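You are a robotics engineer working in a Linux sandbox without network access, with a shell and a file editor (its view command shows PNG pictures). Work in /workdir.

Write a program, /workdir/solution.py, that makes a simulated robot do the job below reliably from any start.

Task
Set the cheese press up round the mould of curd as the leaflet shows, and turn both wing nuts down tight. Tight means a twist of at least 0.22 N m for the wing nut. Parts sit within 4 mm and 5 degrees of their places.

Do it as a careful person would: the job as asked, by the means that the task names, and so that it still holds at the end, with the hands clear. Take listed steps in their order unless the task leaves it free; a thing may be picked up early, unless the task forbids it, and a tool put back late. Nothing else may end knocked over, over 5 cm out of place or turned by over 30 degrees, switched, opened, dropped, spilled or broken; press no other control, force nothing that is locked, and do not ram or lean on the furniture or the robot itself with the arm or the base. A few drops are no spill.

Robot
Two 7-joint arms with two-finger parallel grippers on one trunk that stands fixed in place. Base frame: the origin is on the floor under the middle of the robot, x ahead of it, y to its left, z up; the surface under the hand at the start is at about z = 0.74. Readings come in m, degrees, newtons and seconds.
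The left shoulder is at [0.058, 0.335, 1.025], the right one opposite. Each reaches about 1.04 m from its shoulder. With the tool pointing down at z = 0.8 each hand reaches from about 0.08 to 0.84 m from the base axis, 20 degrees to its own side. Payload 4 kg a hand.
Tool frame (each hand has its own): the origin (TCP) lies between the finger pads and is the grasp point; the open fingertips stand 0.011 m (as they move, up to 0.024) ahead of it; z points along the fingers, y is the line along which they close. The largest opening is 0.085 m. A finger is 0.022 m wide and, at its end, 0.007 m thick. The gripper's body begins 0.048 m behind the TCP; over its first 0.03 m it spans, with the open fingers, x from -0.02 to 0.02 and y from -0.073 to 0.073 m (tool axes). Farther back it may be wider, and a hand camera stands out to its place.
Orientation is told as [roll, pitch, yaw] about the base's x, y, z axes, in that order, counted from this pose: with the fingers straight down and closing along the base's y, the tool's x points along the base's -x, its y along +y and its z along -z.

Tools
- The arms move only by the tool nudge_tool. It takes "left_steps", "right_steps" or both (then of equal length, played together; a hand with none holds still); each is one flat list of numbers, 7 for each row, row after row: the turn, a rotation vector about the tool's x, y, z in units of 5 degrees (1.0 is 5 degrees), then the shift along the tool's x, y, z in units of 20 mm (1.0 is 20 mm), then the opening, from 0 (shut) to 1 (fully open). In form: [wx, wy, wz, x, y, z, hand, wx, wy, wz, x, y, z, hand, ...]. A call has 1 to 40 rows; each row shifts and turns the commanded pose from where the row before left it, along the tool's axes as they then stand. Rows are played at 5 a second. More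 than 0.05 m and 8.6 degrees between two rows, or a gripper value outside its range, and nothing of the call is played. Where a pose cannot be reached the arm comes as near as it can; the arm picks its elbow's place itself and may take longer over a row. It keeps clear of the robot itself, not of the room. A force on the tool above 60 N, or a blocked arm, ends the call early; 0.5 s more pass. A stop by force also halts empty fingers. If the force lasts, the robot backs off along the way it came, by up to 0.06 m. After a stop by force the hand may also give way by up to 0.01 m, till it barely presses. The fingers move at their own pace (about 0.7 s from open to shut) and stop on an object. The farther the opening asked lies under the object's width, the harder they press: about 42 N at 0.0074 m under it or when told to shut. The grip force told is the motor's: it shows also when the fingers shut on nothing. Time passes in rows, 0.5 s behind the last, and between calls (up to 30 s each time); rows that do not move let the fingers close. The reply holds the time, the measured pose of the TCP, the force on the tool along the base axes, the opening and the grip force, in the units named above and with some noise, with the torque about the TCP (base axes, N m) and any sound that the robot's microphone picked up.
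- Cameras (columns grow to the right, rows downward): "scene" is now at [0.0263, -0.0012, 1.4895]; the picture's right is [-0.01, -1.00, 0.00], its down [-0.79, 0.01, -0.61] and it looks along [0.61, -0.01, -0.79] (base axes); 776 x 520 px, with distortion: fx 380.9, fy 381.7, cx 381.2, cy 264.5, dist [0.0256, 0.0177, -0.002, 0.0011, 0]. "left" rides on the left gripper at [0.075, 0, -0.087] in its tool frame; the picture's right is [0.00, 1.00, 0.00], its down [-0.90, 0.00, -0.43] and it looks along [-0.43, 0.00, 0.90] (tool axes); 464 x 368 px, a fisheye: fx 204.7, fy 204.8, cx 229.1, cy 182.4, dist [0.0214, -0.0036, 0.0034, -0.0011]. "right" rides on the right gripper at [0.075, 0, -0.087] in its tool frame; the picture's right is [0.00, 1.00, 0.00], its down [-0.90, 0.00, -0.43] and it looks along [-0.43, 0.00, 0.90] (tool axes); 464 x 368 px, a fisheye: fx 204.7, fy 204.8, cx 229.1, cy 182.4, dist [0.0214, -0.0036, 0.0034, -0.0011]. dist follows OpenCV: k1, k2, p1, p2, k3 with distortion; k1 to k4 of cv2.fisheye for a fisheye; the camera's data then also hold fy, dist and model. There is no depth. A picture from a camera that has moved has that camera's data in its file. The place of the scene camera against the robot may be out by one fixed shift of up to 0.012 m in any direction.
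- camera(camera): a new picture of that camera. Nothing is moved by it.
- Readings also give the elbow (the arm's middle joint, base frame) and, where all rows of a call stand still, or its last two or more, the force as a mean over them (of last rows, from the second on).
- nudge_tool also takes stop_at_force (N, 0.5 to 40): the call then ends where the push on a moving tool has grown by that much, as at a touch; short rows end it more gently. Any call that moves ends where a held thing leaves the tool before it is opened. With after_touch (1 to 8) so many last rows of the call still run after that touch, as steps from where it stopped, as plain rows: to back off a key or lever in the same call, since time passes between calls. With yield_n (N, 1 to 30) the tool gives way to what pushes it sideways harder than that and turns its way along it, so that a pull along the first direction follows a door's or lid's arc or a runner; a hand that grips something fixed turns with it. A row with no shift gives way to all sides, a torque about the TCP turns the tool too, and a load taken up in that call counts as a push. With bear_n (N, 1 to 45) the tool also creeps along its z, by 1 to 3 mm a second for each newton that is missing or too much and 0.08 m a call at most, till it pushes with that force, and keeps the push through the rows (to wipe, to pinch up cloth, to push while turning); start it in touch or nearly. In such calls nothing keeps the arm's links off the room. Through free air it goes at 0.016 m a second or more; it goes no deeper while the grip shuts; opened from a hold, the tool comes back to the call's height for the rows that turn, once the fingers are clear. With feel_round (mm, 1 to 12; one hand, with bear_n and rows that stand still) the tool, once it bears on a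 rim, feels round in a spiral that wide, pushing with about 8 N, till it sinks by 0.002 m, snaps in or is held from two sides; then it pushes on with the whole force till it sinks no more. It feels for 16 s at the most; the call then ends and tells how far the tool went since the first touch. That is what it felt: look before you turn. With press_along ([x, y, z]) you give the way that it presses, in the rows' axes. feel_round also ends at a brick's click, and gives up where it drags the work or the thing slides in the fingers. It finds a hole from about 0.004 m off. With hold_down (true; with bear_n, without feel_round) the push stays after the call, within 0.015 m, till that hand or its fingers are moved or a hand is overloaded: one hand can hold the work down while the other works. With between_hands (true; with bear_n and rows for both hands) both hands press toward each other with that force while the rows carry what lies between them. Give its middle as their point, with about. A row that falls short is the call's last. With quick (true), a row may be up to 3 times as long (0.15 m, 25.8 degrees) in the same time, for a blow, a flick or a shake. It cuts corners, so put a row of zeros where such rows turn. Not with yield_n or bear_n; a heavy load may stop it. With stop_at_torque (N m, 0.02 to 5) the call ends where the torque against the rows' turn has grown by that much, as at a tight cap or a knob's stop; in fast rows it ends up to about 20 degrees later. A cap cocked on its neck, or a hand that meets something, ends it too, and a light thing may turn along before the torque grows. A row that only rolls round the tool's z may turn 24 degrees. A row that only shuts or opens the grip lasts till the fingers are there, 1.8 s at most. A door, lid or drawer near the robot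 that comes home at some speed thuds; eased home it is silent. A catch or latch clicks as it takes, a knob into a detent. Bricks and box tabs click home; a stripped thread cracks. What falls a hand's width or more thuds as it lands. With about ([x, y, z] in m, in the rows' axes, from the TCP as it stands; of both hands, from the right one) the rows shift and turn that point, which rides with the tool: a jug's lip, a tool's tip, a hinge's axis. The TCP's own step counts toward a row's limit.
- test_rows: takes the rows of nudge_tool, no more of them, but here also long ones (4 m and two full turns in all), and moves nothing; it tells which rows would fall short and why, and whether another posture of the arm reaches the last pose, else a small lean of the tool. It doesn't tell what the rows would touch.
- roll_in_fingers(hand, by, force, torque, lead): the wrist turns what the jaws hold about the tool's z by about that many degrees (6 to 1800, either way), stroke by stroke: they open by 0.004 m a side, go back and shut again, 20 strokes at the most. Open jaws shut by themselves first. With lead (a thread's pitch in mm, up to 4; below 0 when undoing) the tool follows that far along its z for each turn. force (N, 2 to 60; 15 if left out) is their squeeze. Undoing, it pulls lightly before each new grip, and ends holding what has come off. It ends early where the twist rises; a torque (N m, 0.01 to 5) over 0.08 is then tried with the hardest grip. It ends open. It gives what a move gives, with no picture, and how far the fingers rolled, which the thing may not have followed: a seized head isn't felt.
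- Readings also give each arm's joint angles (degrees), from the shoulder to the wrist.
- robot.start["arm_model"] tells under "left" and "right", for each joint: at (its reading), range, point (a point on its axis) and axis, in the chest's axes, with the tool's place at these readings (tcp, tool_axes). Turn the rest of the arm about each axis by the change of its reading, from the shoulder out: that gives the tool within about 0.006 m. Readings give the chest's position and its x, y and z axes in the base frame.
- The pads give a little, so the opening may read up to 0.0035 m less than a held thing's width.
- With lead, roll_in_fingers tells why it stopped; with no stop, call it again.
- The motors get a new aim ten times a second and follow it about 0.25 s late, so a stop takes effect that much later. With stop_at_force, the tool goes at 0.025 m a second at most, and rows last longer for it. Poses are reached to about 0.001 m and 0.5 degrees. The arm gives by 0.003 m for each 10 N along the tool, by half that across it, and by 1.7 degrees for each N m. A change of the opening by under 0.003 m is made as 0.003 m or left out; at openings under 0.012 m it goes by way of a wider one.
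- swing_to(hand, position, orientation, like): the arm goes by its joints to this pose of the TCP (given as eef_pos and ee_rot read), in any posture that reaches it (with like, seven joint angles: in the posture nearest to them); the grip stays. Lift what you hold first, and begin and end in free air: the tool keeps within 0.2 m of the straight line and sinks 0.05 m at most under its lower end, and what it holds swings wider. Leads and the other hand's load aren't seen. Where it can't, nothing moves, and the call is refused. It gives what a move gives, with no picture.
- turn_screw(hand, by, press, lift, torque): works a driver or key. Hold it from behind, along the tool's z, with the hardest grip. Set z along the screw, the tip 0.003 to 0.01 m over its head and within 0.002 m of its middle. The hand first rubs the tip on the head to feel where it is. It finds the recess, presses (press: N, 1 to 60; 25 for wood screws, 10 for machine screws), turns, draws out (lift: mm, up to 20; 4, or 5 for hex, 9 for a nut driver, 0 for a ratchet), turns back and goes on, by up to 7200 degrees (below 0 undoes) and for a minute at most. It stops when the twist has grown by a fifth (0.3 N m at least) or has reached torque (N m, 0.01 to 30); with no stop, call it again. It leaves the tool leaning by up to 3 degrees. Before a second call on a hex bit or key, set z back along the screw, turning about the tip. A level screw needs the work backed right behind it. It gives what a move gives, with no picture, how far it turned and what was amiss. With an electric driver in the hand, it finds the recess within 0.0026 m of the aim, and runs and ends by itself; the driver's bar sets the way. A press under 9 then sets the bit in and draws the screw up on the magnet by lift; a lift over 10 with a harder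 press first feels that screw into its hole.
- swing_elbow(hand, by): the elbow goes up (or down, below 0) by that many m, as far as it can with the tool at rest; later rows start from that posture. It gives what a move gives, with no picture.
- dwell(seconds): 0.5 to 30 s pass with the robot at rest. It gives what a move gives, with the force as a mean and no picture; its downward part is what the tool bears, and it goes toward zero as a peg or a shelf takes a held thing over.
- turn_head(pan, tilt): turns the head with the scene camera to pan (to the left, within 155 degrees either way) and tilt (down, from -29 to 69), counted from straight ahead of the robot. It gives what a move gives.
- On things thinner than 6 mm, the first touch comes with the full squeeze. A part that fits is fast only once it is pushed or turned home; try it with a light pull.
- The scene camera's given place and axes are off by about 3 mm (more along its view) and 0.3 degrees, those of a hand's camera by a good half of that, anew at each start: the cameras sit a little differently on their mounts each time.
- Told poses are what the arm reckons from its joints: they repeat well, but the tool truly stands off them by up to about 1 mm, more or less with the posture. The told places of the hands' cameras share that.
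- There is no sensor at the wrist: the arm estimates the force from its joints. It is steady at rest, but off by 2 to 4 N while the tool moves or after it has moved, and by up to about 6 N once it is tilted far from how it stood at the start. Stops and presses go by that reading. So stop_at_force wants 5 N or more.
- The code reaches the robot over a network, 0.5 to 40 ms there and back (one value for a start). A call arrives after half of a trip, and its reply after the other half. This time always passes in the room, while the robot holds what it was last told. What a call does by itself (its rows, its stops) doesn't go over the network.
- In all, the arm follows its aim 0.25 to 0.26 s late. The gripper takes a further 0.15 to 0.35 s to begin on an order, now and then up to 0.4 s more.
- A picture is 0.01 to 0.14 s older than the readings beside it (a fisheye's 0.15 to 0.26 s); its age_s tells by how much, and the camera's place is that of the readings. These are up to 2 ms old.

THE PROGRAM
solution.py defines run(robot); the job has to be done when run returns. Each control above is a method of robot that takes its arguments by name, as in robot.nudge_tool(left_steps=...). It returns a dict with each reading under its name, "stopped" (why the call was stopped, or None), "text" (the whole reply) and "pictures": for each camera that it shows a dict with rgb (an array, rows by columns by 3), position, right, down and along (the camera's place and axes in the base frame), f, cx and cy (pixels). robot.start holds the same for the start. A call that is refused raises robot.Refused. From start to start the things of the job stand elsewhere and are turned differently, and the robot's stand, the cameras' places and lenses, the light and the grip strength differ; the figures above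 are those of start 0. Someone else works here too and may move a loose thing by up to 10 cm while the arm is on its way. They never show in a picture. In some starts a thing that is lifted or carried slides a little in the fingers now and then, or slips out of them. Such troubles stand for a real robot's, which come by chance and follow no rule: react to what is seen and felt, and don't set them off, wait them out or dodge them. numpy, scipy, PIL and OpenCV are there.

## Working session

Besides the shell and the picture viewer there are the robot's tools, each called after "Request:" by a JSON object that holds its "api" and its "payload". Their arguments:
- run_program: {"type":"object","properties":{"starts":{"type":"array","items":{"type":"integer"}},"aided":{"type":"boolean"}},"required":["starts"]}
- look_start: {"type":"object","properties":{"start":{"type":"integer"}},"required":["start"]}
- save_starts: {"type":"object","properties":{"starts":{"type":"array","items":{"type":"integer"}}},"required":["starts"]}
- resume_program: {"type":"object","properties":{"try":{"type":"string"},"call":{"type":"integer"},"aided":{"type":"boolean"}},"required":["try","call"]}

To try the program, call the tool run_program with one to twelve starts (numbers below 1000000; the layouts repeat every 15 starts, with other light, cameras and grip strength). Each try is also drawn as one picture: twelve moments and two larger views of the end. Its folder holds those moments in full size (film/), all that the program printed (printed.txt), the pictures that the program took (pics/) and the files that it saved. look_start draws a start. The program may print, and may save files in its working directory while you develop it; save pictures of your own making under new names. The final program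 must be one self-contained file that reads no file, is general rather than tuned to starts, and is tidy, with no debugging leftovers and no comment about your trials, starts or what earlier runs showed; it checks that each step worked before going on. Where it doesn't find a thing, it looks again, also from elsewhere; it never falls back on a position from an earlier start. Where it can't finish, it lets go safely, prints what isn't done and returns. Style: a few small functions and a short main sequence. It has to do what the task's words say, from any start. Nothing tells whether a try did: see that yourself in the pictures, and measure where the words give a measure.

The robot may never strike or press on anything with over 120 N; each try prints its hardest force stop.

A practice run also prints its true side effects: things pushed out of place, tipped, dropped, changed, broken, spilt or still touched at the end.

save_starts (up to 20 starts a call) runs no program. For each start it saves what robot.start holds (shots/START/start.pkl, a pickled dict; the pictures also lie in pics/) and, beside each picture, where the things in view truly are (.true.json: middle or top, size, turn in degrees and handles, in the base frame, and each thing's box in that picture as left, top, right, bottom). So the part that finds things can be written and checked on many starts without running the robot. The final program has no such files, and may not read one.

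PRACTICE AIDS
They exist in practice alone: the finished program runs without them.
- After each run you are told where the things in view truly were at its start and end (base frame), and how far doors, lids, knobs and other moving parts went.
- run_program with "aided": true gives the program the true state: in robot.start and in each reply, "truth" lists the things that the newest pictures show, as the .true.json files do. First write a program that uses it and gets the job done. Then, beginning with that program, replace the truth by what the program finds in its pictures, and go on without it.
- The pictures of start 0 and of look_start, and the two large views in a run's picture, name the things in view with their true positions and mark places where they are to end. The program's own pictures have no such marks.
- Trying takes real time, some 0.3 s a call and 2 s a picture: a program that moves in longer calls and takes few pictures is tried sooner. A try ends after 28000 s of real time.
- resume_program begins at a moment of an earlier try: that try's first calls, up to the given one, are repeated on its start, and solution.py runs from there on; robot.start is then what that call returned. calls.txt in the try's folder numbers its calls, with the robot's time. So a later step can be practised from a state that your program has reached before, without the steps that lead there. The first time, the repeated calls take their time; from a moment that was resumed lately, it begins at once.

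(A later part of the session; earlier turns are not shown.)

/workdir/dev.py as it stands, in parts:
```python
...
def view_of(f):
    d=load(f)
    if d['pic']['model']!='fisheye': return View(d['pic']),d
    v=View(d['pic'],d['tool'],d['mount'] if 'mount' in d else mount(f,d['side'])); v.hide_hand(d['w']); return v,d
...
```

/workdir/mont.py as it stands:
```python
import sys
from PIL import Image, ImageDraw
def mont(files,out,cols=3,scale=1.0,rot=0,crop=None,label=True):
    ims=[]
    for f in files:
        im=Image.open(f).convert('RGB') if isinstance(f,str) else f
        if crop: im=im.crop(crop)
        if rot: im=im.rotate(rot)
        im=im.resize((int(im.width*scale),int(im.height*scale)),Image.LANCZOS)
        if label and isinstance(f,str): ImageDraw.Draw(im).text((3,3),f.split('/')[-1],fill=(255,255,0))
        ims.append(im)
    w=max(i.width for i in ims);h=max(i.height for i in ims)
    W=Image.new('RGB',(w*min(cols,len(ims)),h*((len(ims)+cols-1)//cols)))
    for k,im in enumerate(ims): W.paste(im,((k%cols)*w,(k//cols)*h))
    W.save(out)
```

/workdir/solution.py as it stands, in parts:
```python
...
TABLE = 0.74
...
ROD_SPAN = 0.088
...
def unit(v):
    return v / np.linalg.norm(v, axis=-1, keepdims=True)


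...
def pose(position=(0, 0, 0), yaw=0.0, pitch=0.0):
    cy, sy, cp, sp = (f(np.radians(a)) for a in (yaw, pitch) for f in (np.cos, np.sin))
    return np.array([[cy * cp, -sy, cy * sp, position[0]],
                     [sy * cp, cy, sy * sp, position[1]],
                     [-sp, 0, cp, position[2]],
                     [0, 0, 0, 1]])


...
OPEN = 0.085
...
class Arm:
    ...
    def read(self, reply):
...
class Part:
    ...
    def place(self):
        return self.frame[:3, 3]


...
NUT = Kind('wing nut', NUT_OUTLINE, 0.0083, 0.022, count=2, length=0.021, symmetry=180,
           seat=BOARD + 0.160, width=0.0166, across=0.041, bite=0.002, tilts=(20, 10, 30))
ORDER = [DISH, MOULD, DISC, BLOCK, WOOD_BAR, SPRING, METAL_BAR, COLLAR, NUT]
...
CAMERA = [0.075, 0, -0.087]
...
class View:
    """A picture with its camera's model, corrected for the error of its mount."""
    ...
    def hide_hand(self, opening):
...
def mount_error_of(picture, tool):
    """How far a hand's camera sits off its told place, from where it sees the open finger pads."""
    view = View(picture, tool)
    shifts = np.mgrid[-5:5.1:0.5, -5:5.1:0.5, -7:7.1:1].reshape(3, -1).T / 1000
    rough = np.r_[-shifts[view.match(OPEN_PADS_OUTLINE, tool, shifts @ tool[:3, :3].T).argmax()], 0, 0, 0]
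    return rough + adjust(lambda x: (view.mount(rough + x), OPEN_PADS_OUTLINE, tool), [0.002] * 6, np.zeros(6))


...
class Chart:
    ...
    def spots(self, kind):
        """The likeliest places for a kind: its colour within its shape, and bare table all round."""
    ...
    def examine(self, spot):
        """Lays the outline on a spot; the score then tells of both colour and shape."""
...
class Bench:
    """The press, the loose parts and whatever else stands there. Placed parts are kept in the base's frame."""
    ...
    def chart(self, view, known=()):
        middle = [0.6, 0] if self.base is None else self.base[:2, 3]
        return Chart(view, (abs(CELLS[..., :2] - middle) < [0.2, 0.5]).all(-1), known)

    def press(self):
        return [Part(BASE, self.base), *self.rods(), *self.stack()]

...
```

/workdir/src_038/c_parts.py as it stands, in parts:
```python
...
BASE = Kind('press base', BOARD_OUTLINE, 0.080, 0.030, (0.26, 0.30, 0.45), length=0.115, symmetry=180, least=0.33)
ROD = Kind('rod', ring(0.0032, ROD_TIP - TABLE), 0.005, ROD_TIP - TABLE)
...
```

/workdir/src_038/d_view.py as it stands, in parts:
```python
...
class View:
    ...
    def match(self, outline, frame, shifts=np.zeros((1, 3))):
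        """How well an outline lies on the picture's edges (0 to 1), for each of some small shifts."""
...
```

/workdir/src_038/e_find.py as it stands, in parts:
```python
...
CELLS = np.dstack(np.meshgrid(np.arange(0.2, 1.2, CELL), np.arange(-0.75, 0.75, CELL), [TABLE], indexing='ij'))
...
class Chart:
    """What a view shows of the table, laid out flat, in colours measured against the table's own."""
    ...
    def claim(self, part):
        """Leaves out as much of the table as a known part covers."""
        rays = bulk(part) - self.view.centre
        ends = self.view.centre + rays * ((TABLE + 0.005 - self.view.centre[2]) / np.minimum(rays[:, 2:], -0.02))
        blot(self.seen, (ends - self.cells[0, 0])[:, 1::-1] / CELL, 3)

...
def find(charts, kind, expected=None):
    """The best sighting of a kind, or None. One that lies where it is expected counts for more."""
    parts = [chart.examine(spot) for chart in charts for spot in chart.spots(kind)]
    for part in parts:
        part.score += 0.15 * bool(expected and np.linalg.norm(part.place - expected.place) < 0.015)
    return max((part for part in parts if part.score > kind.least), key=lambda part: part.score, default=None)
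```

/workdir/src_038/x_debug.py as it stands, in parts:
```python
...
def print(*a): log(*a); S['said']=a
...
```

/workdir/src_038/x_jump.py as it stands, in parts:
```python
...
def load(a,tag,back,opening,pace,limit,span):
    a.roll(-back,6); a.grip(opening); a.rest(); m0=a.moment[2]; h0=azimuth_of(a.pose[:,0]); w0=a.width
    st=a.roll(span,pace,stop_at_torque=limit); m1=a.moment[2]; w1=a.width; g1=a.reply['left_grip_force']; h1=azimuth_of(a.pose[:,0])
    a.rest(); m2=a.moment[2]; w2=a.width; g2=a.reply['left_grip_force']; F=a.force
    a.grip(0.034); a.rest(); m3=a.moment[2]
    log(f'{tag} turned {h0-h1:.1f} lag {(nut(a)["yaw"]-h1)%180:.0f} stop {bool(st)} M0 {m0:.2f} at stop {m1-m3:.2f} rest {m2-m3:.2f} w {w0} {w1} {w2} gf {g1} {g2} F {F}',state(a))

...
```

View /workdir/pics/m.png

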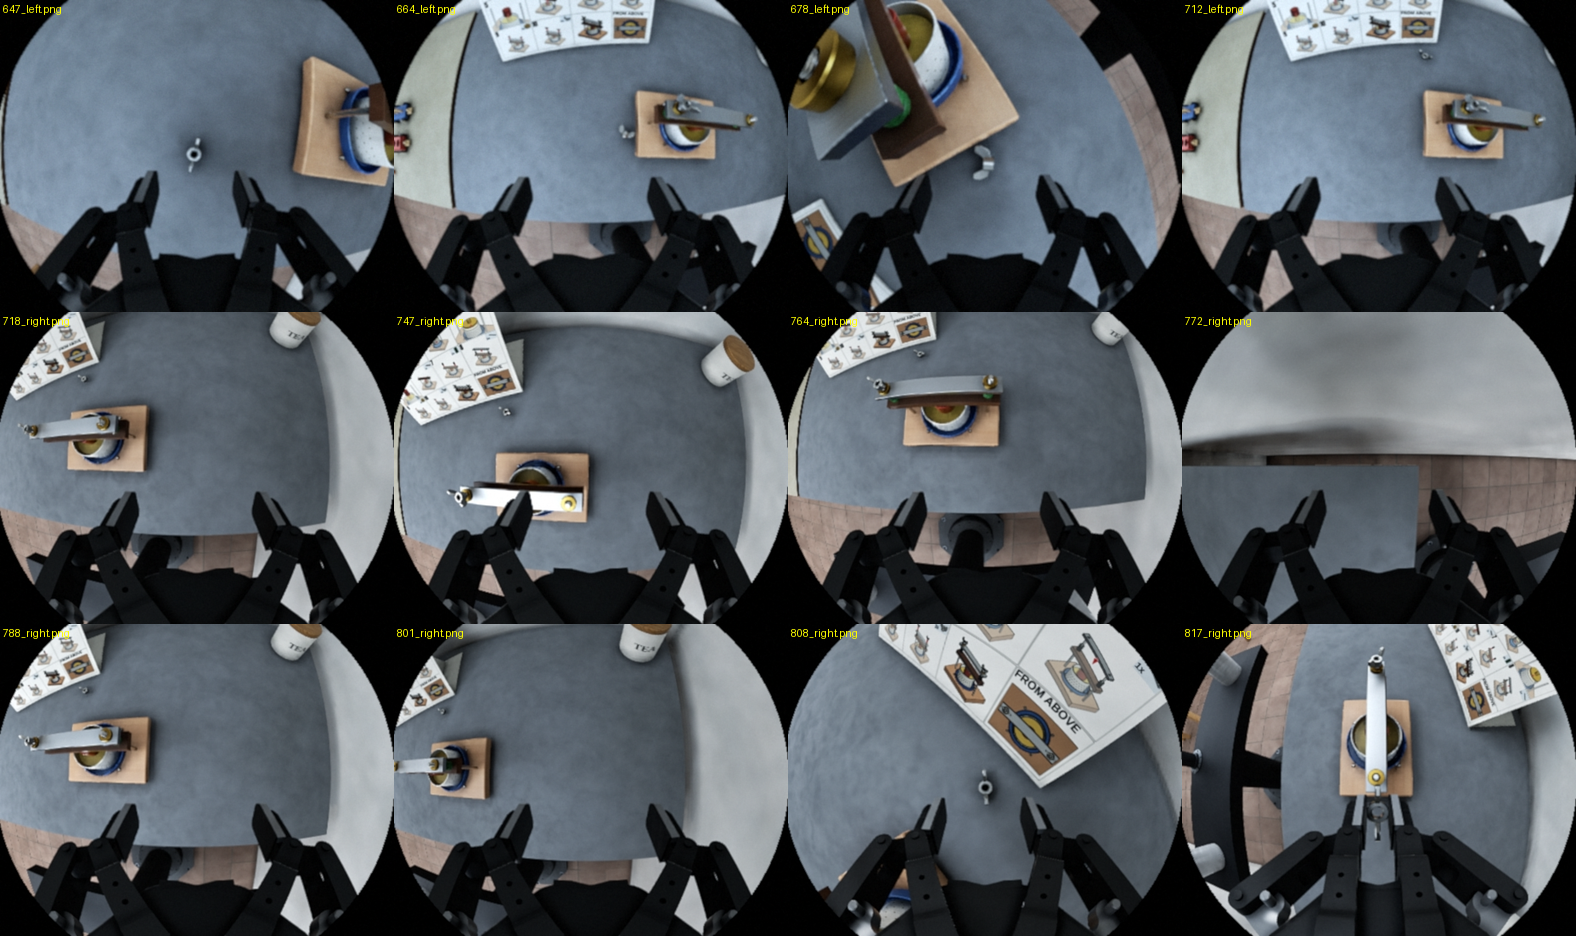

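View /workdir/pics/m2.png

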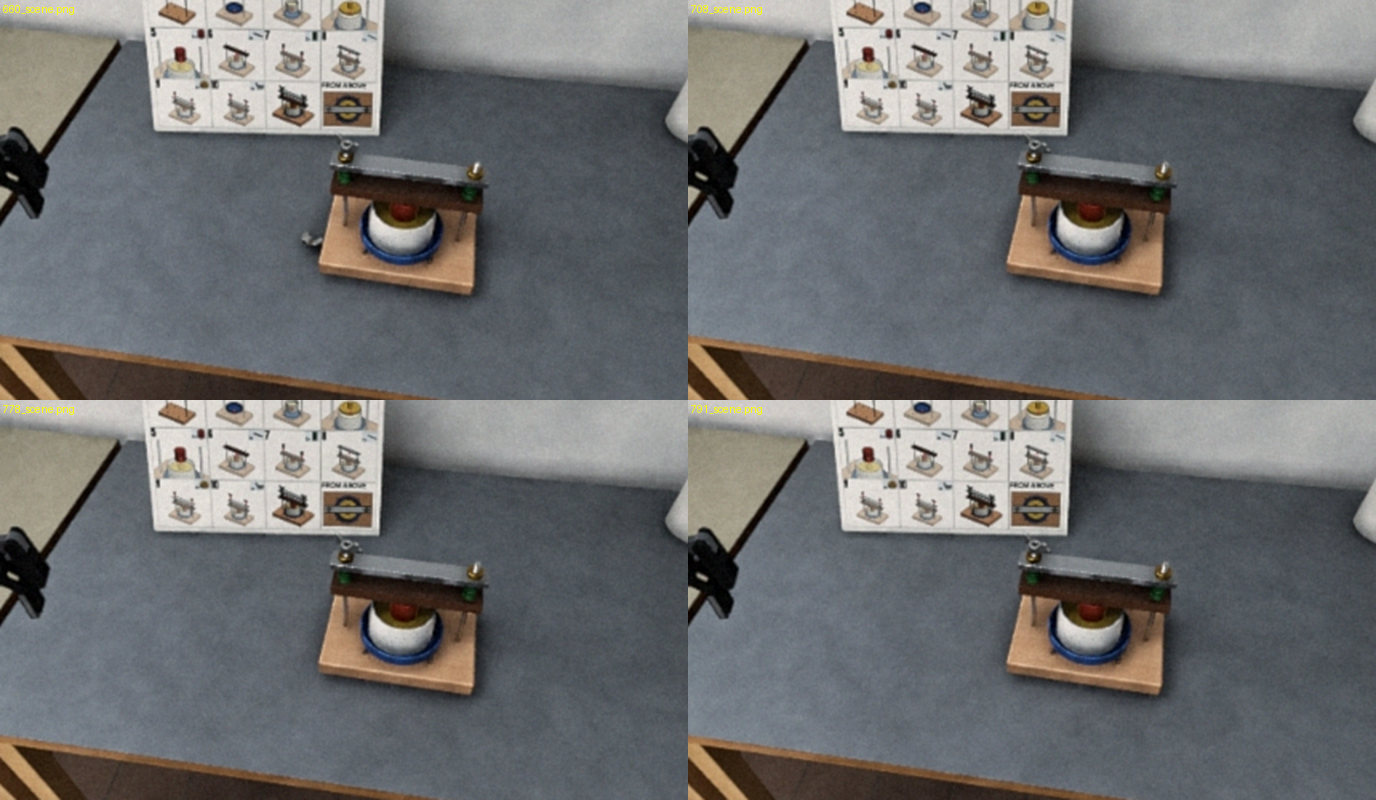

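```bash
cd /workdir; cat runs/038_start123/pics/712_left.json; echo; cat t10.py | head -40; cat src/x_lib.py | head -30
```

```text
{"position": [0.5401, 0.228, 1.1611], "right": [0.0057, -1.0, 0.0025], "down": [-0.9999, -0.0056, 0.012], "along": [-0.012, -0.0026, -0.9999], "f": 204.7, "cx": 229.1, "cy": 182.4, "fy": 204.8, "dist": [0.0214, -0.0036, 0.0034, -0.0011], "model": "fisheye", "age_s": 0.203}
exec(open('dev.py').read())
import sys
from collections import defaultdict

table=(abs(CELLS[...,0]-0.62)<0.2)&(abs(CELLS[...,1])<0.45)
GOOD,BAD,MISS=defaultdict(list),defaultdict(list),defaultdict(list)
def hull(p): return apply(p.frame,p.kind.outline[:,0])
for s in range(int(sys.argv[1]),int(sys.argv[2])):
    fs=sorted(glob.glob(f'runs/015_start{s}/v*.pkl')); T=sum([load(f)['truth'] for f in fs],[])
    P=[]
    for t in T:
        p=Part(BASE,pose([*t['centre'][:2],TABLE],t['yaw'])) if t['name']=='cheese press base' else to_part(t)
        if p and not any(np.linalg.norm(p.place-q.place)<0.005 for q in P): P.append(p)
    t0=time.time()
    V=[view_of(f)[0] for f in fs]; C=[Chart(v,table,()) for v in V]
    rough=find(C[:1],BASE); base=find(C[1:],BASE); C[0].view.centre+=base.place-rough.place
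    C=[Chart(v,table,[base]+[Part(ROD,base.frame@pose([x*ROD_SPAN,0,0])) for x in (1,-1)]) for v in V]
    for kind in ORDER:
        Q=[p for p in P if p.kind.name==kind.name]
        for k in range(kind.count):
            e=find(C,kind)
            if not e: MISS[kind.name].append(s); continue
            q=min(Q,key=lambda q:np.linalg.norm(q.place-e.place)); dd=np.linalg.norm((q.place-e.place)[:2])
            dy=abs((azimuth_of(e.frame[:,0])-azimuth_of(q.frame[:,0])+q.kind.symmetry/2)%q.kind.symmetry-q.kind.symmetry/2) if q.kind.symmetry>15 else 0
            if dd<0.025: GOOD[kind.name].append((e.score,dd*1000,dy if e.kind is q.kind else 999))
            else: MISS[kind.name].append((s,round(e.score,2),tuple(e.place[:2].round(2))))
            for c in C: c.claim(e)
    t1=time.time()-t0
    O=C[0].tall_things(base.frame); im=np.clip(C[0].colours(0),0,255).astype('uint8'); im[C[0].seen==0]//=2
    for x,y,r,z in O: cv2.circle(im,(int((y-C[0].cells[0,0,1])/CELL),int((x-C[0].cells[0,0,0])/CELL)),1,(255,int((z-TABLE)*900),0),-1)
    Image.fromarray(im[::-1,::-1]).save(f'pics/o{s}.png')
    for kind in ORDER:
        e=find(C,kind)
        if e: BAD[kind.name].append((round(e.score,2),s,tuple(e.place[:2].round(2))))
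print('time',t1)
for k in sorted(GOOD):
    X=np.array(GOOD[k]); print(k,len(X),'score',np.percentile(X[:,0],[0,20,50]).round(2),'err',np.percentile(X[:,1],[50,100]).round(0),'yaw',np.percentile(X[:,2],[50,80,100]).round(0),'bad',sorted(BAD[k])[::-1][:3],'miss',MISS[k][:5])

import pickle
np.set_printoptions(precision=4, suppress=True, linewidth=170)
KINDS=[DISH,MOULD,DISC,BLOCK,WOOD_BAR,SPRING,METAL_BAR,COLLAR,NUT]
N=[0]
UPR={w:k for k,v in LYING.items() for w in v}
TN=dict(zip(KINDS+[LYING_NUT,BASE],['whey dish','cheese mould','yellow pressing disc','red pusher block','wooden pressing bar','spring','metal top bar','brass collar','wing nut','wing nut','cheese press base']))
for l,k in UPR.items(): TN[l]=TN[k]
def shot(arm,tag,cam=None,**kw):
    r=arm.robot.camera(camera=cam or arm.name); N[0]+=1
    pickle.dump(dict(pic=r['pictures'][cam or arm.name],tag=tag,tool=arm.pose,w=arm.width,side=arm.name,truth=r.get('truth'),**kw),open(f'v{N[0]:03d}_{tag}.pkl','wb'))
    return r['truth']
def say(a,tag):
    print(tag,a.name,'t',a.reply['time_s'],'p',a.pose[:3,3],'err',np.round((a.pose-a.aim)[:3,3]*1000,1),'F',a.force,'M',a.moment,'w',a.width,'j',np.round(a.joints),(a.reply['stopped'] or '')[:60])
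def to_part(t):
    k=[k for k in KINDS if TN[k]==t['name']]
    if not k: return None
    k=k[0]; c=t['centre']
    if k is NUT and t['tilt']>60: return Part(LYING_NUT,pose([c[0],c[1],t['foot_top_z'][0]],t['yaw']-90))
    return Part(k,pose([c[0],c[1],c[2]-k.height/2],t['yaw']))
def near(truth,name,c):
    L=[t for t in truth if t['name']==name.replace('lying ','')]
    if not L: print('   NOT LISTED',name); return None
    return min(L,key=lambda t:np.linalg.norm(np.array(t['centre'])-c))
def brief(t): return t and (t['name'],t['centre'],t['yaw'],t['tilt'],t['foot_top_z'])
```

```bash
cd /workdir; cat > t12.py <<'E'
import sys,json,glob
from PIL import Image
exec(open(sys.argv[2] if len(sys.argv)>2 else 'solution.py').read())
np.set_printoptions(precision=3, suppress=True, linewidth=170)
MOUNT=np.eye(4); MOUNT[:3,3]=CAMERA
al=unit(np.array([-0.43,0,0.90])); MOUNT[:3,:3]=np.array([[0,1,0],np.cross(al,[0,1,0]),al]).T
def pic(f):
    p=json.load(open(f[:-4]+'.json')); p['rgb']=np.array(Image.open(f).convert('RGB')); p.setdefault('model','pinhole'); return p
def tool_of(p):
    c=np.eye(4); l,_,r=np.linalg.svd([p['right'],p['down'],p['along']]); c[:3,:3]=(l@r).T; c[:3,3]=p['position']; return c@np.linalg.inv(MOUNT)
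ME={}
def view(f,w=OPEN):
    p=pic(f)
    if 'scene' in f: return View(p)
    side='left' if 'left' in f else 'right'; d=f.rsplit('/',1)[0]
    if (d,side) not in ME: q=pic(f'{d}/000_{side}.png'); ME[d,side]=mount_error_of(q,tool_of(q))
    v=View(p,tool_of(p),ME[d,side]); v.hide_hand(w); return v
def fake(base,n):
    b=Bench.__new__(Bench); b.base=base; b.placed=[]; b.loose=[]
    for k in [k for k in ORDER for _ in range(k.count)][:n]:
        x=0 if k.count==1 else (-ROD_SPAN if not any(p.kind is k for p in b.placed) else ROD_SPAN)
        b.placed.append(Part(k,pose([x,0,k.seat-TABLE])))
    return b
if sys.argv[1]=='123':
    b=fake(pose([0.61,0,TABLE],-90),11); d='runs/038_start123/pics/'
    for n in ['712_left','718_right','725_left','731_right','739_left','747_right','756_left','764_right','782_left','788_right','795_left','801_right']:
        c=b.chart(view(d+n+'.png'),b.press())
        print(n,[(s.place[:2],round(float(s.score),2),round(float(c.examine(s).score),2),c.examine(s).kind is NUT) for s in c.spots(NUT)])
E
python t12.py 123
```

```text
712_left [(array([0.798, 0.097]), 0.87, 0.33, False), (array([ 1.095, -0.11 ]), 0.57, 0.22, False)]
718_right [(array([0.795, 0.09 ]), 0.86, 0.29, False), (array([ 0.663, -0.138]), 0.67, 0.21, False)]
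725_left [(array([0.798, 0.095]), 0.94, 0.35, True), (array([0.358, 0.267]), 0.63, 0.24, True)]
731_right [(array([0.793, 0.085]), 0.9, 0.35, True), (array([1.085, 0.037]), 0.7, 0.25, False)]
739_left [(array([0.798, 0.095]), 0.91, 0.26, False), (array([ 0.915, -0.515]), 0.61, 0.34, False)]
747_right [(array([0.798, 0.097]), 0.9, 0.34, False), (array([1.088, 0.037]), 0.74, 0.26, False)]
756_left [(array([0.795, 0.095]), 0.85, 0.29, True), (array([0.898, 0.63 ]), 0.56, 0.34, False)]
764_right [(array([0.793, 0.092]), 0.91, 0.34, False), (array([ 0.74 , -0.633]), 0.59, 0.32, False)]
782_left [(array([0.798, 0.097]), 0.91, 0.35, False), (array([ 1.093, -0.1  ]), 0.55, 0.17, False)]
788_right [(array([0.793, 0.09 ]), 0.91, 0.31, True), (array([ 0.665, -0.138]), 0.67, 0.24, True)]
795_left [(array([0.798, 0.095]), 0.95, 0.39, True), (array([0.358, 0.265]), 0.63, 0.25, False)]
801_right [(array([0.795, 0.087]), 0.9, 0.3, True), (array([1.085, 0.035]), 0.73, 0.26, False)]
```

```bash
cd /workdir; cat slips.py; grep -h -c "left the tool\|slipped" runs/*/log.txt | paste -sd' '; grep -H "left the tool\|slipped" runs/0[23]*/log.txt | grep -v Trying | cut -c1-150 | tail -60
```

```text
import glob,re,sys,collections
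C=collections.Counter(); n=0
for f in sorted(glob.glob(sys.argv[1])):
    L=open(f).read().split('\n'); n+=1; kind=None
    for i,l in enumerate(L):
        m=re.match(r'\d+ plan (.*?) (left|right) cost',l)
        if m: kind=m.group(1)
        if ' turn ' in l: break
        if ('left the tool' in l and 'STOP' in l) or 'slipped out' in l:
            th=any('thud' in x for x in L[max(0,i-2):i+3])
            nx=[x for x in L[i:i+40] if ' find '+kind in x and 'err' in x][:1]
            pos=re.search(r'\[[^\]]*\]$',l)
            print(f.split('/')[1],kind,'THUD' if th else '    ',pos and pos.group(0),'->',nx and nx[0].split(kind)[1][:75]); C[kind,th]+=1
print(n,sorted(C.items()))
0 2 0 6 0 3 5 4 3 0 0 2 4 0 6 0 1 3 4 1 6 2 1 0 3 2 3 4 6 1 4 0 4 7 1 0 2 0 0 1 3 0 1 0 6 4 3 2 6 1 0 4 10 5 0 1 0 0 0 3 5 4 0 2 1 2 11 2 10 0 5 10 7 4 5 6 0 0 0 0 0
runs/030_start105/log.txt:1499 STOP stopped in row 1 (right hand): the held thing left the tool; [0.6093, -0.0895, 0.9542]
runs/030_start108/log.txt:630 STOP stopped in row 1 (right hand): the held thing left the tool; [0.8351, -0.0495, 0.7684]
runs/030_start108/log.txt:939 STOP stopped in row 3 (left hand): the held thing left the tool;  [0.5805, 0.2512, 0.7937]
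runs/030_start108/log.txt:1662 STOP stopped in row 1 (left hand): the held thing left the tool;  [0.6109, 0.0877, 0.953]
runs/030_start108/log.txt:1892 STOP stopped in row 1 (left hand): the held thing left the tool;  [0.6109, 0.0896, 0.9518]
runs/030_start110/log.txt:468 STOP stopped in row 4 (right hand): the held thing left the tool; [0.5423, -0.3381, 0.9307]
runs/030_start110/log.txt:1140 STOP stopped in row 3 (right hand): the held thing left the tool; [0.6483, -0.3787, 0.8019]
runs/031_start3/log.txt:130 STOP stopped (left hand): the held thing left the tool; the comma [0.6302, 0.3992, 0.7969]
runs/031_start3/log.txt:175 STOP stopped (right hand): the held thing left the tool; the comm [0.8331, -0.0458, 0.809]
runs/032_start55/log.txt:1295 STOP stopped in row 1 (right hand): the held thing left the tool; [0.6109, -0.1397, 0.9517]
runs/032_start56/log.txt:1497 STOP stopped in row 1 (left hand): the held thing left the tool;  [0.5617, 0.0867, 0.9532]
runs/032_start56/log.txt:1550 STOP stopped in row 1 (left hand): the held thing left the tool;  [0.5448, -0.0912, 0.9522]
runs/032_start57/log.txt:297 STOP stopped in row 3 (left hand): the held thing left the tool;  [0.5027, 0.2246, 0.8095]
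runs/032_start57/log.txt:476 STOP stopped in row 3 (left hand): the held thing left the tool;  [0.514, -0.0458, 0.8082]
runs/032_start57/log.txt:544 STOP stopped in row 3 (left hand): the held thing left the tool;  [0.7911, 0.4779, 0.8089]
runs/032_start57/log.txt:818 STOP stopped in row 6 (left hand): the held thing left the tool;  [0.6113, 0.425, 0.9939]
runs/032_start57/log.txt:1417 STOP stopped in row 1 (left hand): the held thing left the tool;  [0.7093, 0.1375, 0.9524]
runs/032_start57/log.txt:1447 STOP stopped in row 1 (left hand): the held thing left the tool;  [0.7093, 0.1385, 0.9525]
runs/032_start57/log.txt:1728 STOP stopped in row 1 (left hand): the held thing left the tool;  [0.7101, 0.1377, 0.9533]
runs/032_start58/log.txt:547 STOP stopped (right hand): the held thing left the tool; the comm [0.4246, -0.2548, 1.0237]
runs/032_start58/log.txt:927 STOP stopped (right hand): the held thing left the tool; the comm [0.6057, -0.4939, 0.7991]
runs/032_start59/log.txt:145 STOP stopped in row 3 (right hand): the held thing left the tool; [0.7581, -0.3422, 0.8477]
runs/032_start59/log.txt:536 STOP stopped (left hand): the held thing left the tool; the comma [0.6843, 0.1823, 1.028]
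runs/032_start59/log.txt:859 STOP stopped in row 3 (left hand): the held thing left the tool;  [0.6803, 0.4027, 0.8444]
runs/032_start59/log.txt:998 STOP stopped (left hand): the held thing left the tool; the comma [0.567, 0.2311, 0.795]
runs/032_start59/log.txt:999 STOP stopped in row 1 (left hand): the held thing left the tool;  [0.567, 0.2311, 0.795]
runs/032_start59/log.txt:1707 STOP stopped in row 1 (right hand): the held thing left the tool; [0.6599, -0.0889, 0.9523]
runs/032_start59/log.txt:1709 STOP stopped in row 1 (right hand): the held thing left the tool; [0.6602, -0.0892, 0.9529]
runs/032_start59/log.txt:1710 STOP stopped in row 1 (right hand): the held thing left the tool; [0.66, -0.0893, 0.9529]
runs/032_start63/log.txt:83 STOP stopped in row 3 (left hand): the held thing left the tool;  [0.6385, 0.2473, 0.816]
runs/032_start63/log.txt:761 STOP stopped in row 1 (left hand): the held thing left the tool;  [0.5799, 0.2446, 0.7662]
runs/032_start63/log.txt:1937 STOP stopped in row 1 (left hand): the held thing left the tool;  [0.6085, 0.0846, 0.9527]
runs/032_start63/log.txt:1938 STOP stopped in row 1 (left hand): the held thing left the tool;  [0.6087, 0.0846, 0.9531]
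runs/032_start65/log.txt:278 STOP stopped in row 6 (left hand): the held thing left the tool;  [0.624, 0.1457, 1.0227]
runs/032_start65/log.txt:551 STOP stopped in row 4 (right hand): the held thing left the tool; [0.542, -0.3375, 0.9207]
runs/032_start65/log.txt:635 STOP stopped (left hand): the held thing left the tool; the comma [0.6738, 0.1481, 1.0272]
runs/032_start65/log.txt:1002 STOP stopped in row 1 (right hand): the held thing left the tool; [0.5781, -0.3018, 0.7666]
runs/032_start65/log.txt:1742 STOP stopped in row 1 (right hand): the held thing left the tool; [0.7088, -0.1376, 0.9538]
runs/032_start65/log.txt:1744 STOP stopped in row 1 (right hand): the held thing left the tool; [0.7091, -0.1378, 0.953]
runs/032_start65/log.txt:2003 STOP stopped in row 1 (right hand): the held thing left the tool; [0.6817, -0.1435, 0.9528]
runs/032_start65/log.txt:2004 STOP stopped in row 2 (right hand): the held thing left the tool; [0.6819, -0.1436, 0.9528]
runs/032_start66/log.txt:249 STOP stopped in row 3 (left hand): the held thing left the tool;  [0.3979, 0.234, 0.8202]
runs/032_start66/log.txt:790 STOP stopped in row 1 (left hand): the held thing left the tool;  [0.578, 0.1975, 0.7658]
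runs/032_start66/log.txt:1585 STOP stopped in row 1 (left hand): the held thing left the tool;  [0.5098, 0.0366, 0.9527]
runs/032_start66/log.txt:1602 STOP stopped in row 1 (left hand): the held thing left the tool;  [0.5102, 0.0373, 0.9526]
runs/032_start66/log.txt:1769 STOP stopped in row 1 (left hand): the held thing left the tool;  [0.5104, 0.0363, 0.9523]
runs/032_start66/log.txt:1787 STOP stopped in row 1 (left hand): the held thing left the tool;  [0.5107, 0.0362, 0.9525]
runs/032_start67/log.txt:1312 STOP stopped in row 1 (right hand): the held thing left the tool; [0.5603, -0.188, 0.9525]
runs/032_start67/log.txt:1418 STOP stopped in row 1 (left hand): the held thing left the tool;  [0.5619, -0.0105, 0.9531]
runs/032_start67/log.txt:1435 STOP stopped in row 1 (left hand): the held thing left the tool;  [0.5614, -0.0109, 0.9525]
runs/032_start67/log.txt:1548 STOP stopped in row 1 (right hand): the held thing left the tool; [0.5609, -0.188, 0.9536]
runs/032_start69/log.txt:470 STOP stopped in row 5 (left hand): the held thing left the tool;  [0.5699, -0.1422, 0.9583]
runs/032_start69/log.txt:698 STOP stopped (right hand): the held thing left the tool; the comm [0.6903, -0.0932, 1.0291]
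runs/032_start69/log.txt:984 STOP stopped (left hand): the held thing left the tool; the comma [0.6606, 0.0437, 1.0285]
runs/032_start69/log.txt:1876 STOP stopped in row 1 (left hand): the held thing left the tool;  [0.6599, 0.1878, 0.9519]
runs/032_start80/log.txt:569 STOP stopped in row 3 (right hand): the held thing left the tool; [0.6048, -0.4875, 0.8086]
runs/032_start80/log.txt:1508 STOP stopped in row 1 (right hand): the held thing left the tool; [0.7094, -0.138, 0.9535]
runs/032_start80/log.txt:1693 STOP stopped in row 1 (left hand): the held thing left the tool;  [0.7082, 0.0395, 0.9539]
runs/032_start80/log.txt:1729 STOP stopped in row 1 (right hand): the held thing left the tool; [0.7082, -0.1377, 0.9522]
runs/032_start80/log.txt:1730 STOP stopped in row 1 (right hand): the held thing left the tool; [0.7083, -0.1376, 0.953]
```

```bash
cd /workdir; python slips.py 'runs/0[123]*/log.txt' | cut -c1-170 | grep THUD
```

```text
022_start10 wooden bar THUD None -> []
022_start2 pressing disc THUD None ->   0.85 [0.54  0.116] err [ 0.6 -0.2  0.5] truetilt 0
022_start2 spring THUD None ->  lying 0.54 [ 0.673 -0.204] err [-4.3 -1.4  0.5] truetilt 90
022_start3 wing nut THUD None ->  lying 0.70 [ 0.84 -0.04] err [1.6 1.9 0.3] truetilt 90
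022_start4 wing nut THUD None ->  lying 0.84 [0.727 0.307] err [-1.4  1.2  0.3] truetilt 90
022_start4 wing nut THUD None ->  lying 0.64 [ 0.403 -0.132] err [-0.1  2.   0.3] truetilt 123
022_start47 spring THUD None ->  lying 0.60 [ 0.474 -0.156] err [-5.   1.5  0.5] truetilt 90
022_start47 wing nut THUD None ->  lying 0.46 [0.832 0.133] err [-0.7  0.2  0.3] truetilt 90
022_start52 brass collar THUD None ->   0.83 [ 0.609 -0.273] err [0.1 1.1 0.5] truetilt 0
022_start52 wing nut THUD None ->  lying 0.90 [ 0.569 -0.36 ] err [0.9 0.2 0.3] truetilt 90
022_start52 wing nut THUD None ->  lying 0.69 [ 0.803 -0.26 ] err [0.6 0.3 0.3] truetilt 123
026_start27 spring THUD [0.5705, 0.1226, 1.0137] ->  lying 0.46 [ 0.551 -0.222] err [ -2.3 -24.7  -6.5] truetilt 0
026_start27 brass collar THUD [0.7789, 0.4075, 1.0227] ->   0.72 [ 0.623 -0.287] err [-0.5  0.2  0.5] truetilt 0
026_start27 wing nut THUD [0.6926, 0.2196, 1.0316] ->  lying 0.70 [ 0.53  -0.374] err [ 0.4 -0.6  0.3] truetilt 90R
026_start28 wing nut THUD [0.5585, -0.344, 1.0286] ->   0.74 [ 0.558 -0.343] err [-0.6 -1.3  0. ] truetilt 0 yaw -1.1
026_start4 spring THUD [0.6105, -0.172, 1.0304] ->  lying 0.64 [ 0.609 -0.258] err [-0.  -0.7  0.5] truetilt 90Traceback (most recent call last):
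  File "/workdir/slips.py", line 11, in <module>
    nx=[x for x in L[i:i+40] if ' find '+kind in x and 'err' in x][:1]
                                ~~~~~~~~^~~~~
TypeError: can only concatenate str (not "NoneType") to str
```

```bash
cd /workdir; python -c "
from mont import mont
d='runs/038_start125/pics/';e='runs/038_start123/pics/'
mont([d+n+'.png' for n in ['393_left','420_left','443_left','453_right','479_right','499_right','506_right','542_right']]+[e+n+'.png' for n in ['474_right','509_left','530_left','538_left','562_left','583_left','617_left']],'pics/m.png',5,scale=1.3,crop=(110,60,350,290))"; grep -h -B14 "missed the wing" runs/032*/log.txt | grep "plan\|find\|missed" | cut -c1-150
```

```text
698    v48 find wing nut lying 0.75 [0.624 0.417] err [0.7 0.8 0.3] truetilt 90
698 plan wing nut left cost 1 from [0.63 0.42] h 7 tilt -0 to [0.57 0.25] h -10 tilt -0
739    v49 find wing nut lying 0.70 [0.57  0.244] err [ 1.1 -0.6  0.3] truetilt 90R
739 plan wing nut left cost 4 from [0.58 0.24] h -7 tilt -30 to [0.56 0.23] h 60 tilt 60
766 Trying again: the fingers missed the wing nut.
970    v58 find wing nut lying 0.66 [0.57  0.245] err [ 0.9 -0.8  0.3] truetilt 90R
970 plan wing nut left cost 1 from [0.57 0.24] h -8 tilt -0 to [0.57 0.25] h -10 tilt -0
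1010    v59 find wing nut lying 0.73 [0.571 0.248] err [ 1.6 -0.8  0.3] truetilt 90R
1010 plan wing nut left cost 1 from [0.57 0.25] h -9 tilt -0 to [0.57 0.25] h -10 tilt -0
1054    v60 find wing nut lying 0.58 [0.571 0.248] err [ 2.2 -0.6  0.3] truetilt 90R
1054 plan wing nut left cost 4 from [0.58 0.25] h -19 tilt -30 to [0.56 0.24] h 60 tilt 60
1081 Trying again: the fingers missed the wing nut.
940    v59 find wing nut lying 0.81 [ 0.645 -0.379] err [0.3 0.1 0.3] truetilt 90
940 plan wing nut right cost 1 from [ 0.65 -0.38] h -11 tilt -0 to [ 0.57 -0.3 ] h 4 tilt -0
980    v60 find wing nut lying 0.68 [ 0.569 -0.303] err [-1.1 -0.4  0.3] truetilt 90R
980 plan wing nut right cost 4 from [ 0.58 -0.3 ] h 7 tilt -30 to [ 0.57 -0.29] h -90 tilt 60
1006 Trying again: the fingers missed the wing nut.
684    v44 find wing nut lying 0.91 [0.505 0.384] err [ 0.5 -0.   0.3] truetilt 90
684 plan wing nut left cost 14 from [0.5  0.39] h 125 tilt -30 to [0.51 0.37] h 105 tilt 60
708 Trying again: the fingers missed the wing nut.
715    v45 find wing nut lying 0.74 [0.527 0.442] err [ 0.6 -0.2  0.3] truetilt 90R
724    v46 find wing nut lying 0.66 [0.525 0.441] err [-0.5 -0.6  0.3] truetilt 90R
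724 plan wing nut left cost 1 from [0.52 0.44] h 122 tilt -0 to [0.57 0.2 ] h -15 tilt -0
768    v47 find wing nut lying 0.87 [0.57  0.198] err [ 0.  -0.6  0.3] truetilt 90R
768 plan wing nut left cost 6 from [0.58 0.2 ] h -13 tilt -30 to [0.57 0.21] h -105 tilt 60
795 Trying again: the fingers missed the wing nut.
671 plan wing nut right cost 0 from [ 0.72 -0.25] h 30 tilt 20 to [0.66 0.01] h 90 tilt 20
684    v45 find wing nut  0.58 [ 0.73 -0.26] err [-0.4 -0.5  0. ] truetilt 0 yaw 1.6
717    v46 find wing nut lying 0.71 [0.467 0.519] err [-0.4  0.9  0.3] truetilt 90
717 plan wing nut left cost 1 from [0.46 0.52] h 30 tilt -0 to [0.7  0.35] h 1 tilt -0
763    v47 find wing nut lying 0.85 [0.7   0.353] err [-0.3  0.2  0.3] truetilt 90R
763 plan wing nut left cost 7 from [0.69 0.35] h 179 tilt -30 to [0.7  0.37] h -75 tilt 60
794 Trying again: the fingers missed the wing nut.
```

View /workdir/pics/m.png

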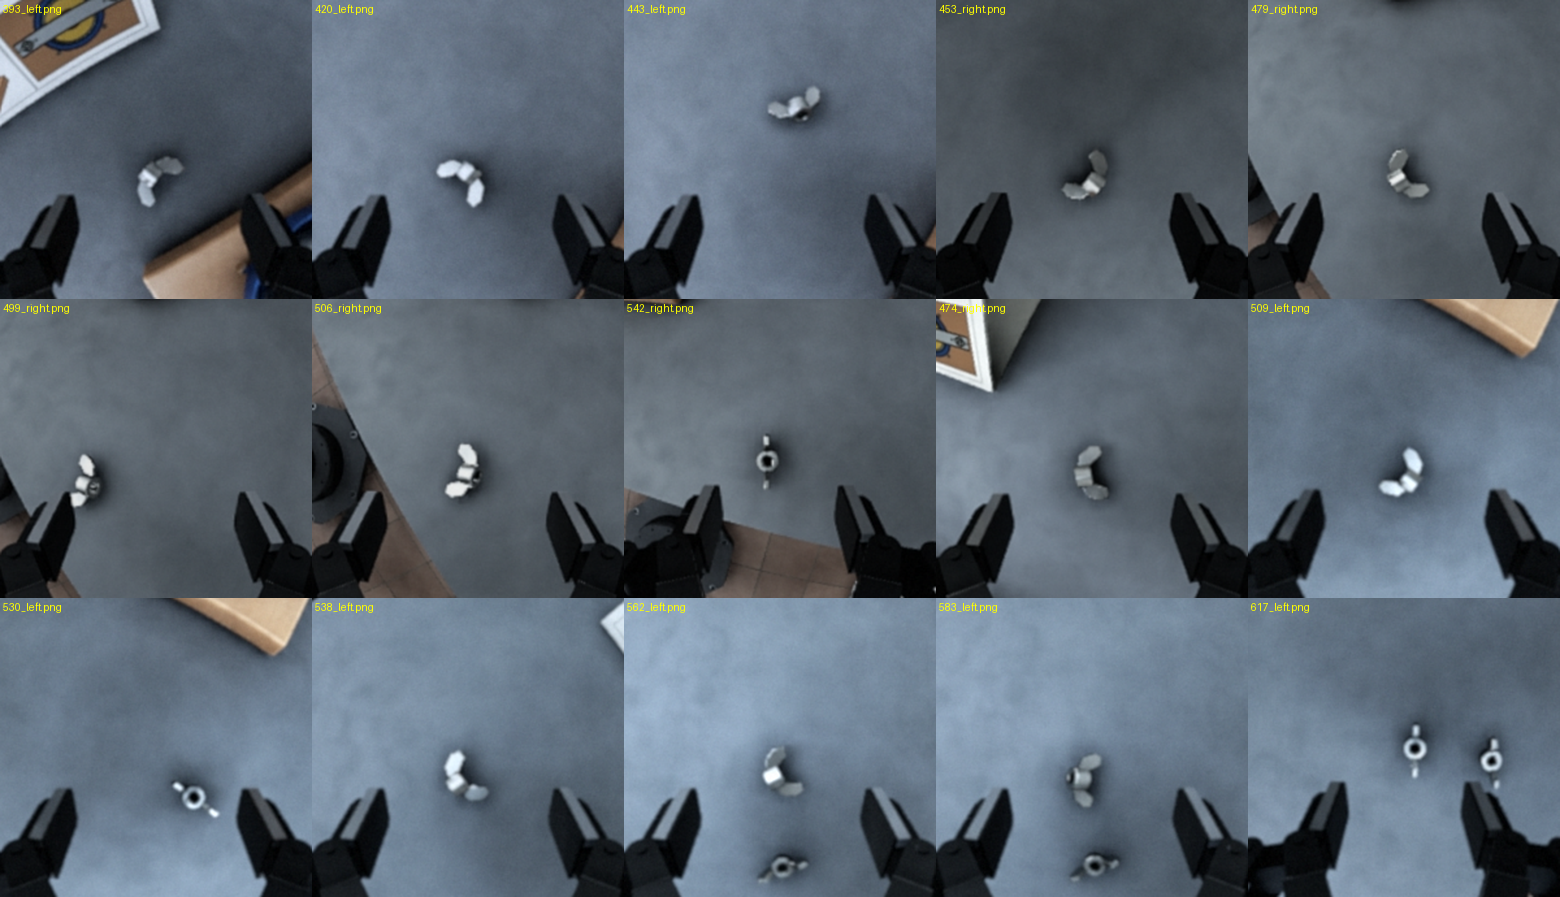

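```bash
cd /workdir; cat > t13.py <<'E'
import glob,re,collections,sys
C=collections.defaultdict(collections.Counter)
for f in sorted(glob.glob('runs/0[23]*/log.txt')):
    if int(f.split('/')[1][:3])<int(sys.argv[1]): continue
    L=open(f).read().split('\n')
    for i,l in enumerate(L):
        m=re.match(r'\d+ plan wing nut (left|right) cost (\d+) from .* h (\S+) tilt (\S+) to .* h (\S+) tilt (\S+)',l)
        if not m: continue
        a,b=int(m.group(4)),int(m.group(6))
        if a==b: continue
        st=re.search(r'truetilt (\w+)',L[i-1]); st=st.group(1) if st else '?'
        out='ok'
        for x in L[i+1:i+30]:
            if 'missed' in x: out='miss';break
            if 'Trying' in x: out='slip' if 'stopped' in x or 'slipped' in x else 'other';break
            if ' find wing nut' in x:
                out='ok' if 'truetilt 0' in x else ('notup' if 'truetilt' in x else 'ok?');break
        C[(a,b),st][out]+=1
for k in sorted(C): print(k,dict(C[k]))
E
python t13.py 22; echo; python t13.py 29; grep -n "90R\|R'" *.py | head
```

```text
((-38, 52), '123') {'notup': 2, 'ok': 2}
((-38, 52), '90') {'ok': 22, 'miss': 3, 'slip': 2, 'notup': 1}
((-38, 52), '90R') {'miss': 7, 'notup': 2, 'slip': 1, 'ok': 3}
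((-30, 60), '123') {'ok': 4, 'miss': 2, 'notup': 3}
((-30, 60), '90') {'ok': 23, 'miss': 5, 'slip': 2}
((-30, 60), '90R') {'miss': 15, 'ok': 9, 'slip': 2}
((40, -50), '90') {'ok': 1}
((52, -38), '123') {'other': 3, 'miss': 1, 'ok': 2}
((52, -38), '90') {'ok': 9, 'slip': 1}
((52, -38), '90R') {'miss': 2, 'ok': 2}
((60, -30), '90') {'slip': 1}

((-38, 52), '123') {'ok': 1}
((-38, 52), '90') {'ok': 9}
((-38, 52), '90R') {'ok': 2}
((-30, 60), '123') {'ok': 2}
((-30, 60), '90') {'ok': 6, 'slip': 1, 'miss': 1}
((-30, 60), '90R') {'ok': 6, 'slip': 2, 'miss': 5}
((52, -38), '123') {'ok': 1}
((52, -38), '90') {'ok': 1, 'slip': 1}
((52, -38), '90R') {'ok': 1}
```

```bash
cd /workdir; cat dev.py | head -20; cat > t14.py <<'E'
exec(open('dev.py').read())
import sys
from collections import defaultdict
table=(abs(CELLS[...,0]-0.62)<0.2)&(abs(CELLS[...,1])<0.45)
GOOD,BAD=defaultdict(list),defaultdict(list)
for s in map(int,sys.argv[1:]):
    fs=sorted(glob.glob(f'runs/015_start{s}/v*.pkl'))
    V=[view_of(f)[0] for f in fs]; C=[Chart(v,table,()) for v in V]
    rough=find(C[:1],BASE); base=find(C[1:],BASE); C[0].view.centre+=base.place-rough.place
    C=[Chart(v,table,[base]+[Part(ROD,base.frame@pose([x*ROD_SPAN,0,0])) for x in (1,-1)]) for v in V]
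    for kind in ORDER:
        for k in range(kind.count):
            e=find(C,kind)
            if not e: print('miss',s,kind.name); continue
            GOOD[kind.name].append((round(float(e.score),2),round(float(max([0]+[p.score for c in C for p in c.spots(kind) if np.linalg.norm(p.place-e.place)<0.03])),2)))
            for c in C: c.claim(e)
    for kind in ORDER:
        for i,c in enumerate(C):
            for p in c.spots(kind)[:1]: BAD[kind.name].append((round(float(p.score),2),s,i,tuple(map(float,p.place[:2].round(2)))))
pickle.dump((dict(GOOD),dict(BAD)),open(f'/tmp/g{sys.argv[1]}.pkl','wb'))
E
ls -d runs/015_* | wc -l; nproc; rm -f /tmp/g*.pkl; L=$(ls -d runs/015_* | sed 's/.*start//'); echo $L | xargs -n2 -P6 env OMP_NUM_THREADS=1 python t14.py; python - <<'E'
import glob,pickle,collections,numpy as np
G,B=collections.defaultdict(list),collections.defaultdict(list)
for f in glob.glob('/tmp/g*.pkl'):
    g,b=pickle.load(open(f,'rb'))
    for k in g:G[k]+=g[k]
    for k in b:B[k]+=b[k]
for k in G:
    X=np.array(G[k]); print(k,'final',np.percentile(X[:,0],[0,20,50]).round(2),'spot',np.percentile(X[:,1],[0,20,50]).round(2),'false',sorted(B[k])[::-1][:5])
E
```

```text
import glob,pickle,time
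exec(''.join(open(f'/workdir/src/{n}.py').read() for n in ('a_head','b_arm','c0_outline','c_parts','d_view','e_find','f_bench','g_work','h_nuts','x_lib')))
from PIL import Image, ImageDraw
from mont import mont
def load(f): return pickle.load(open(f,'rb'))
def draw(view,items,half=None,s=4,label='',size=300):
    uv=np.vstack([view.project(apply(fr,view.trace(o,fr)[0])) for o,fr in items[:1]])
    c=(uv.max(0)+uv.min(0))/2; h=half or (uv.max(0)-uv.min(0)).max()/2+10
    x0,y0=np.round(c-h).astype(int); n=int(2*h); s=size/n
    im=Image.fromarray(view.picture['rgb']).crop((x0,y0,x0+n,y0+n)).resize((size,size),Image.BICUBIC); d=ImageDraw.Draw(im)
    for (o,fr),col in zip(items,((255,0,0),(0,255,255),(255,255,0))):
        for u,v in (view.project(apply(fr,view.trace(o,fr)[0]))-[x0,y0]+0.5)*s: d.ellipse([u-1,v-1,u+1,v+1],fill=col)
    d.text((2,2),label,fill=(255,255,0)); return im
FLAT=[0.005,0.005,0,0,0,0.1]
def calib(views,base,tips=True):
    def scene(x):
        b=moved(base,np.r_[x[6:8],0,0,0,x[8]])
        return [(v.mount(x[:6]),BOARD_OUTLINE,b) for v in views]
    x=adjust(scene,[.002]*3+[.0005]*3+[.01,.01,.05])
    return x
12
2
whey dish final [0.57 0.57 0.59] spot [0.79 0.8  0.84] false []
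cheese mould final [0.68 0.73 0.75] spot [0.85 0.89 0.92] false [(0.74, 20, 0, (1.09, -0.59)), (0.7, 19, 2, (0.97, -0.58)), (0.69, 23, 2, (0.92, -0.63)), (0.69, 22, 2, (0.92, -0.63)), (0.69, 22, 0, (0.92, -0.64))]
pressing disc final [0.62 0.63 0.64] spot [0.84 0.93 0.96] false []
pusher block final [0.58 0.59 0.6 ] spot [0.91 0.96 0.98] false []
wooden bar final [0.59 0.61 0.64] spot [0.81 0.86 0.91] false [(0.78, 23, 2, (0.28, -0.4)), (0.75, 22, 2, (0.28, -0.4)), (0.66, 26, 2, (0.28, -0.31)), (0.64, 25, 2, (0.33, -0.37)), (0.61, 16, 2, (0.34, -0.34))]
spring final [0.39 0.45 0.47] spot [0.71 0.83 0.86] false [(0.72, 17, 1, (0.58, -0.37)), (0.54, 15, 1, (0.76, -0.4)), (0.39, 17, 2, (0.58, -0.38)), (0.38, 15, 2, (0.74, 0.22)), (0.31, 15, 0, (0.73, 0.24))]
metal bar final [0.55 0.6  0.62] spot [0.67 0.7  0.71] false [(0.66, 22, 2, (0.63, -0.48)), (0.64, 26, 2, (1.03, 0.11)), (0.63, 25, 0, (1.07, -0.25)), (0.62, 19, 0, (1.08, -0.3)), (0.61, 23, 0, (1.02, -0.46))]
brass collar final [0.45 0.49 0.52] spot [0.87 0.89 0.9 ] false [(0.51, 18, 1, (0.71, 0.36)), (0.49, 26, 0, (0.66, 0.45)), (0.46, 18, 0, (0.72, 0.36)), (0.39, 16, 0, (1.11, -0.66)), (0.38, 24, 2, (1.13, -0.59))]
wing nut final [0.56 0.58 0.62] spot [0.96 1.   1.  ] false [(0.77, 19, 0, (0.59, -0.61)), (0.76, 23, 0, (0.58, -0.6)), (0.76, 20, 0, (0.58, -0.6)), (0.76, 17, 0, (0.59, -0.61)), (0.75, 25, 0, (0.57, -0.59))]
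```

```bash
cd /workdir; cat runs/038_start123/pics/772_right.json; echo; cat >> t12.py <<'E'
if sys.argv[1]=='123b':
    b=fake(pose([0.61,0,TABLE],-90),11); d='runs/038_start123/pics/'
    for n in ['708_scene','721_scene','734_scene','751_scene']:
        c=b.chart(view(d+n+'.png'),b.press())
        print(n,[(s.place[:2],round(float(s.score),2),round(float(c.examine(s).score),2),c.examine(s).kind is NUT) for s in c.spots(NUT)])
E
python t12.py 123b; python - <<'E'
import json,glob,numpy as np
Y=[]
for f in glob.glob('/workdir/shots/*/pics/000_scene.true.json'):
    T=json.load(open(f)); T=T if isinstance(T,list) else T.get('things',T)
    key='centre' if 'centre' in T[0] else 'middle'
    B=[t for t in T if t['name']=='cheese press base']
    if not B: continue
    for t in T:
        if any(w in t['name'] for w in ('nut','spring','collar','bar','mould','dish','disc','block')): Y.append(np.array(t[key][:2])-B[0][key][:2])
Y=np.array(Y); print(len(Y),Y.min(0),Y.max(0))
E
```

```text
{"position": [0.4113, -0.6408, 0.9464], "right": [-1.0, -0.0015, -0.0003], "down": [-0.0015, 0.9999, 0.0102], "along": [0.0003, 0.0102, -0.9999], "f": 204.7, "cx": 229.1, "cy": 182.4, "fy": 204.8, "dist": [0.0214, -0.0036, 0.0034, -0.0011], "model": "fisheye", "age_s": 0.181}
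708_scene [(array([ 0.585, -0.618]), 0.74, 0.29, True), (array([0.593, 0.6  ]), 0.69, 0.32, False)]
721_scene [(array([ 0.585, -0.618]), 0.74, 0.29, False), (array([0.593, 0.6  ]), 0.69, 0.3, False)]
734_scene [(array([ 0.585, -0.618]), 0.73, 0.28, True), (array([0.595, 0.602]), 0.68, 0.3, False)]
751_scene [(array([ 0.585, -0.618]), 0.74, 0.32, False), (array([ 1.083, -0.225]), 0.68, 0.34, False)]
636 [-0.21 -0.47] [0.278 0.469]
```

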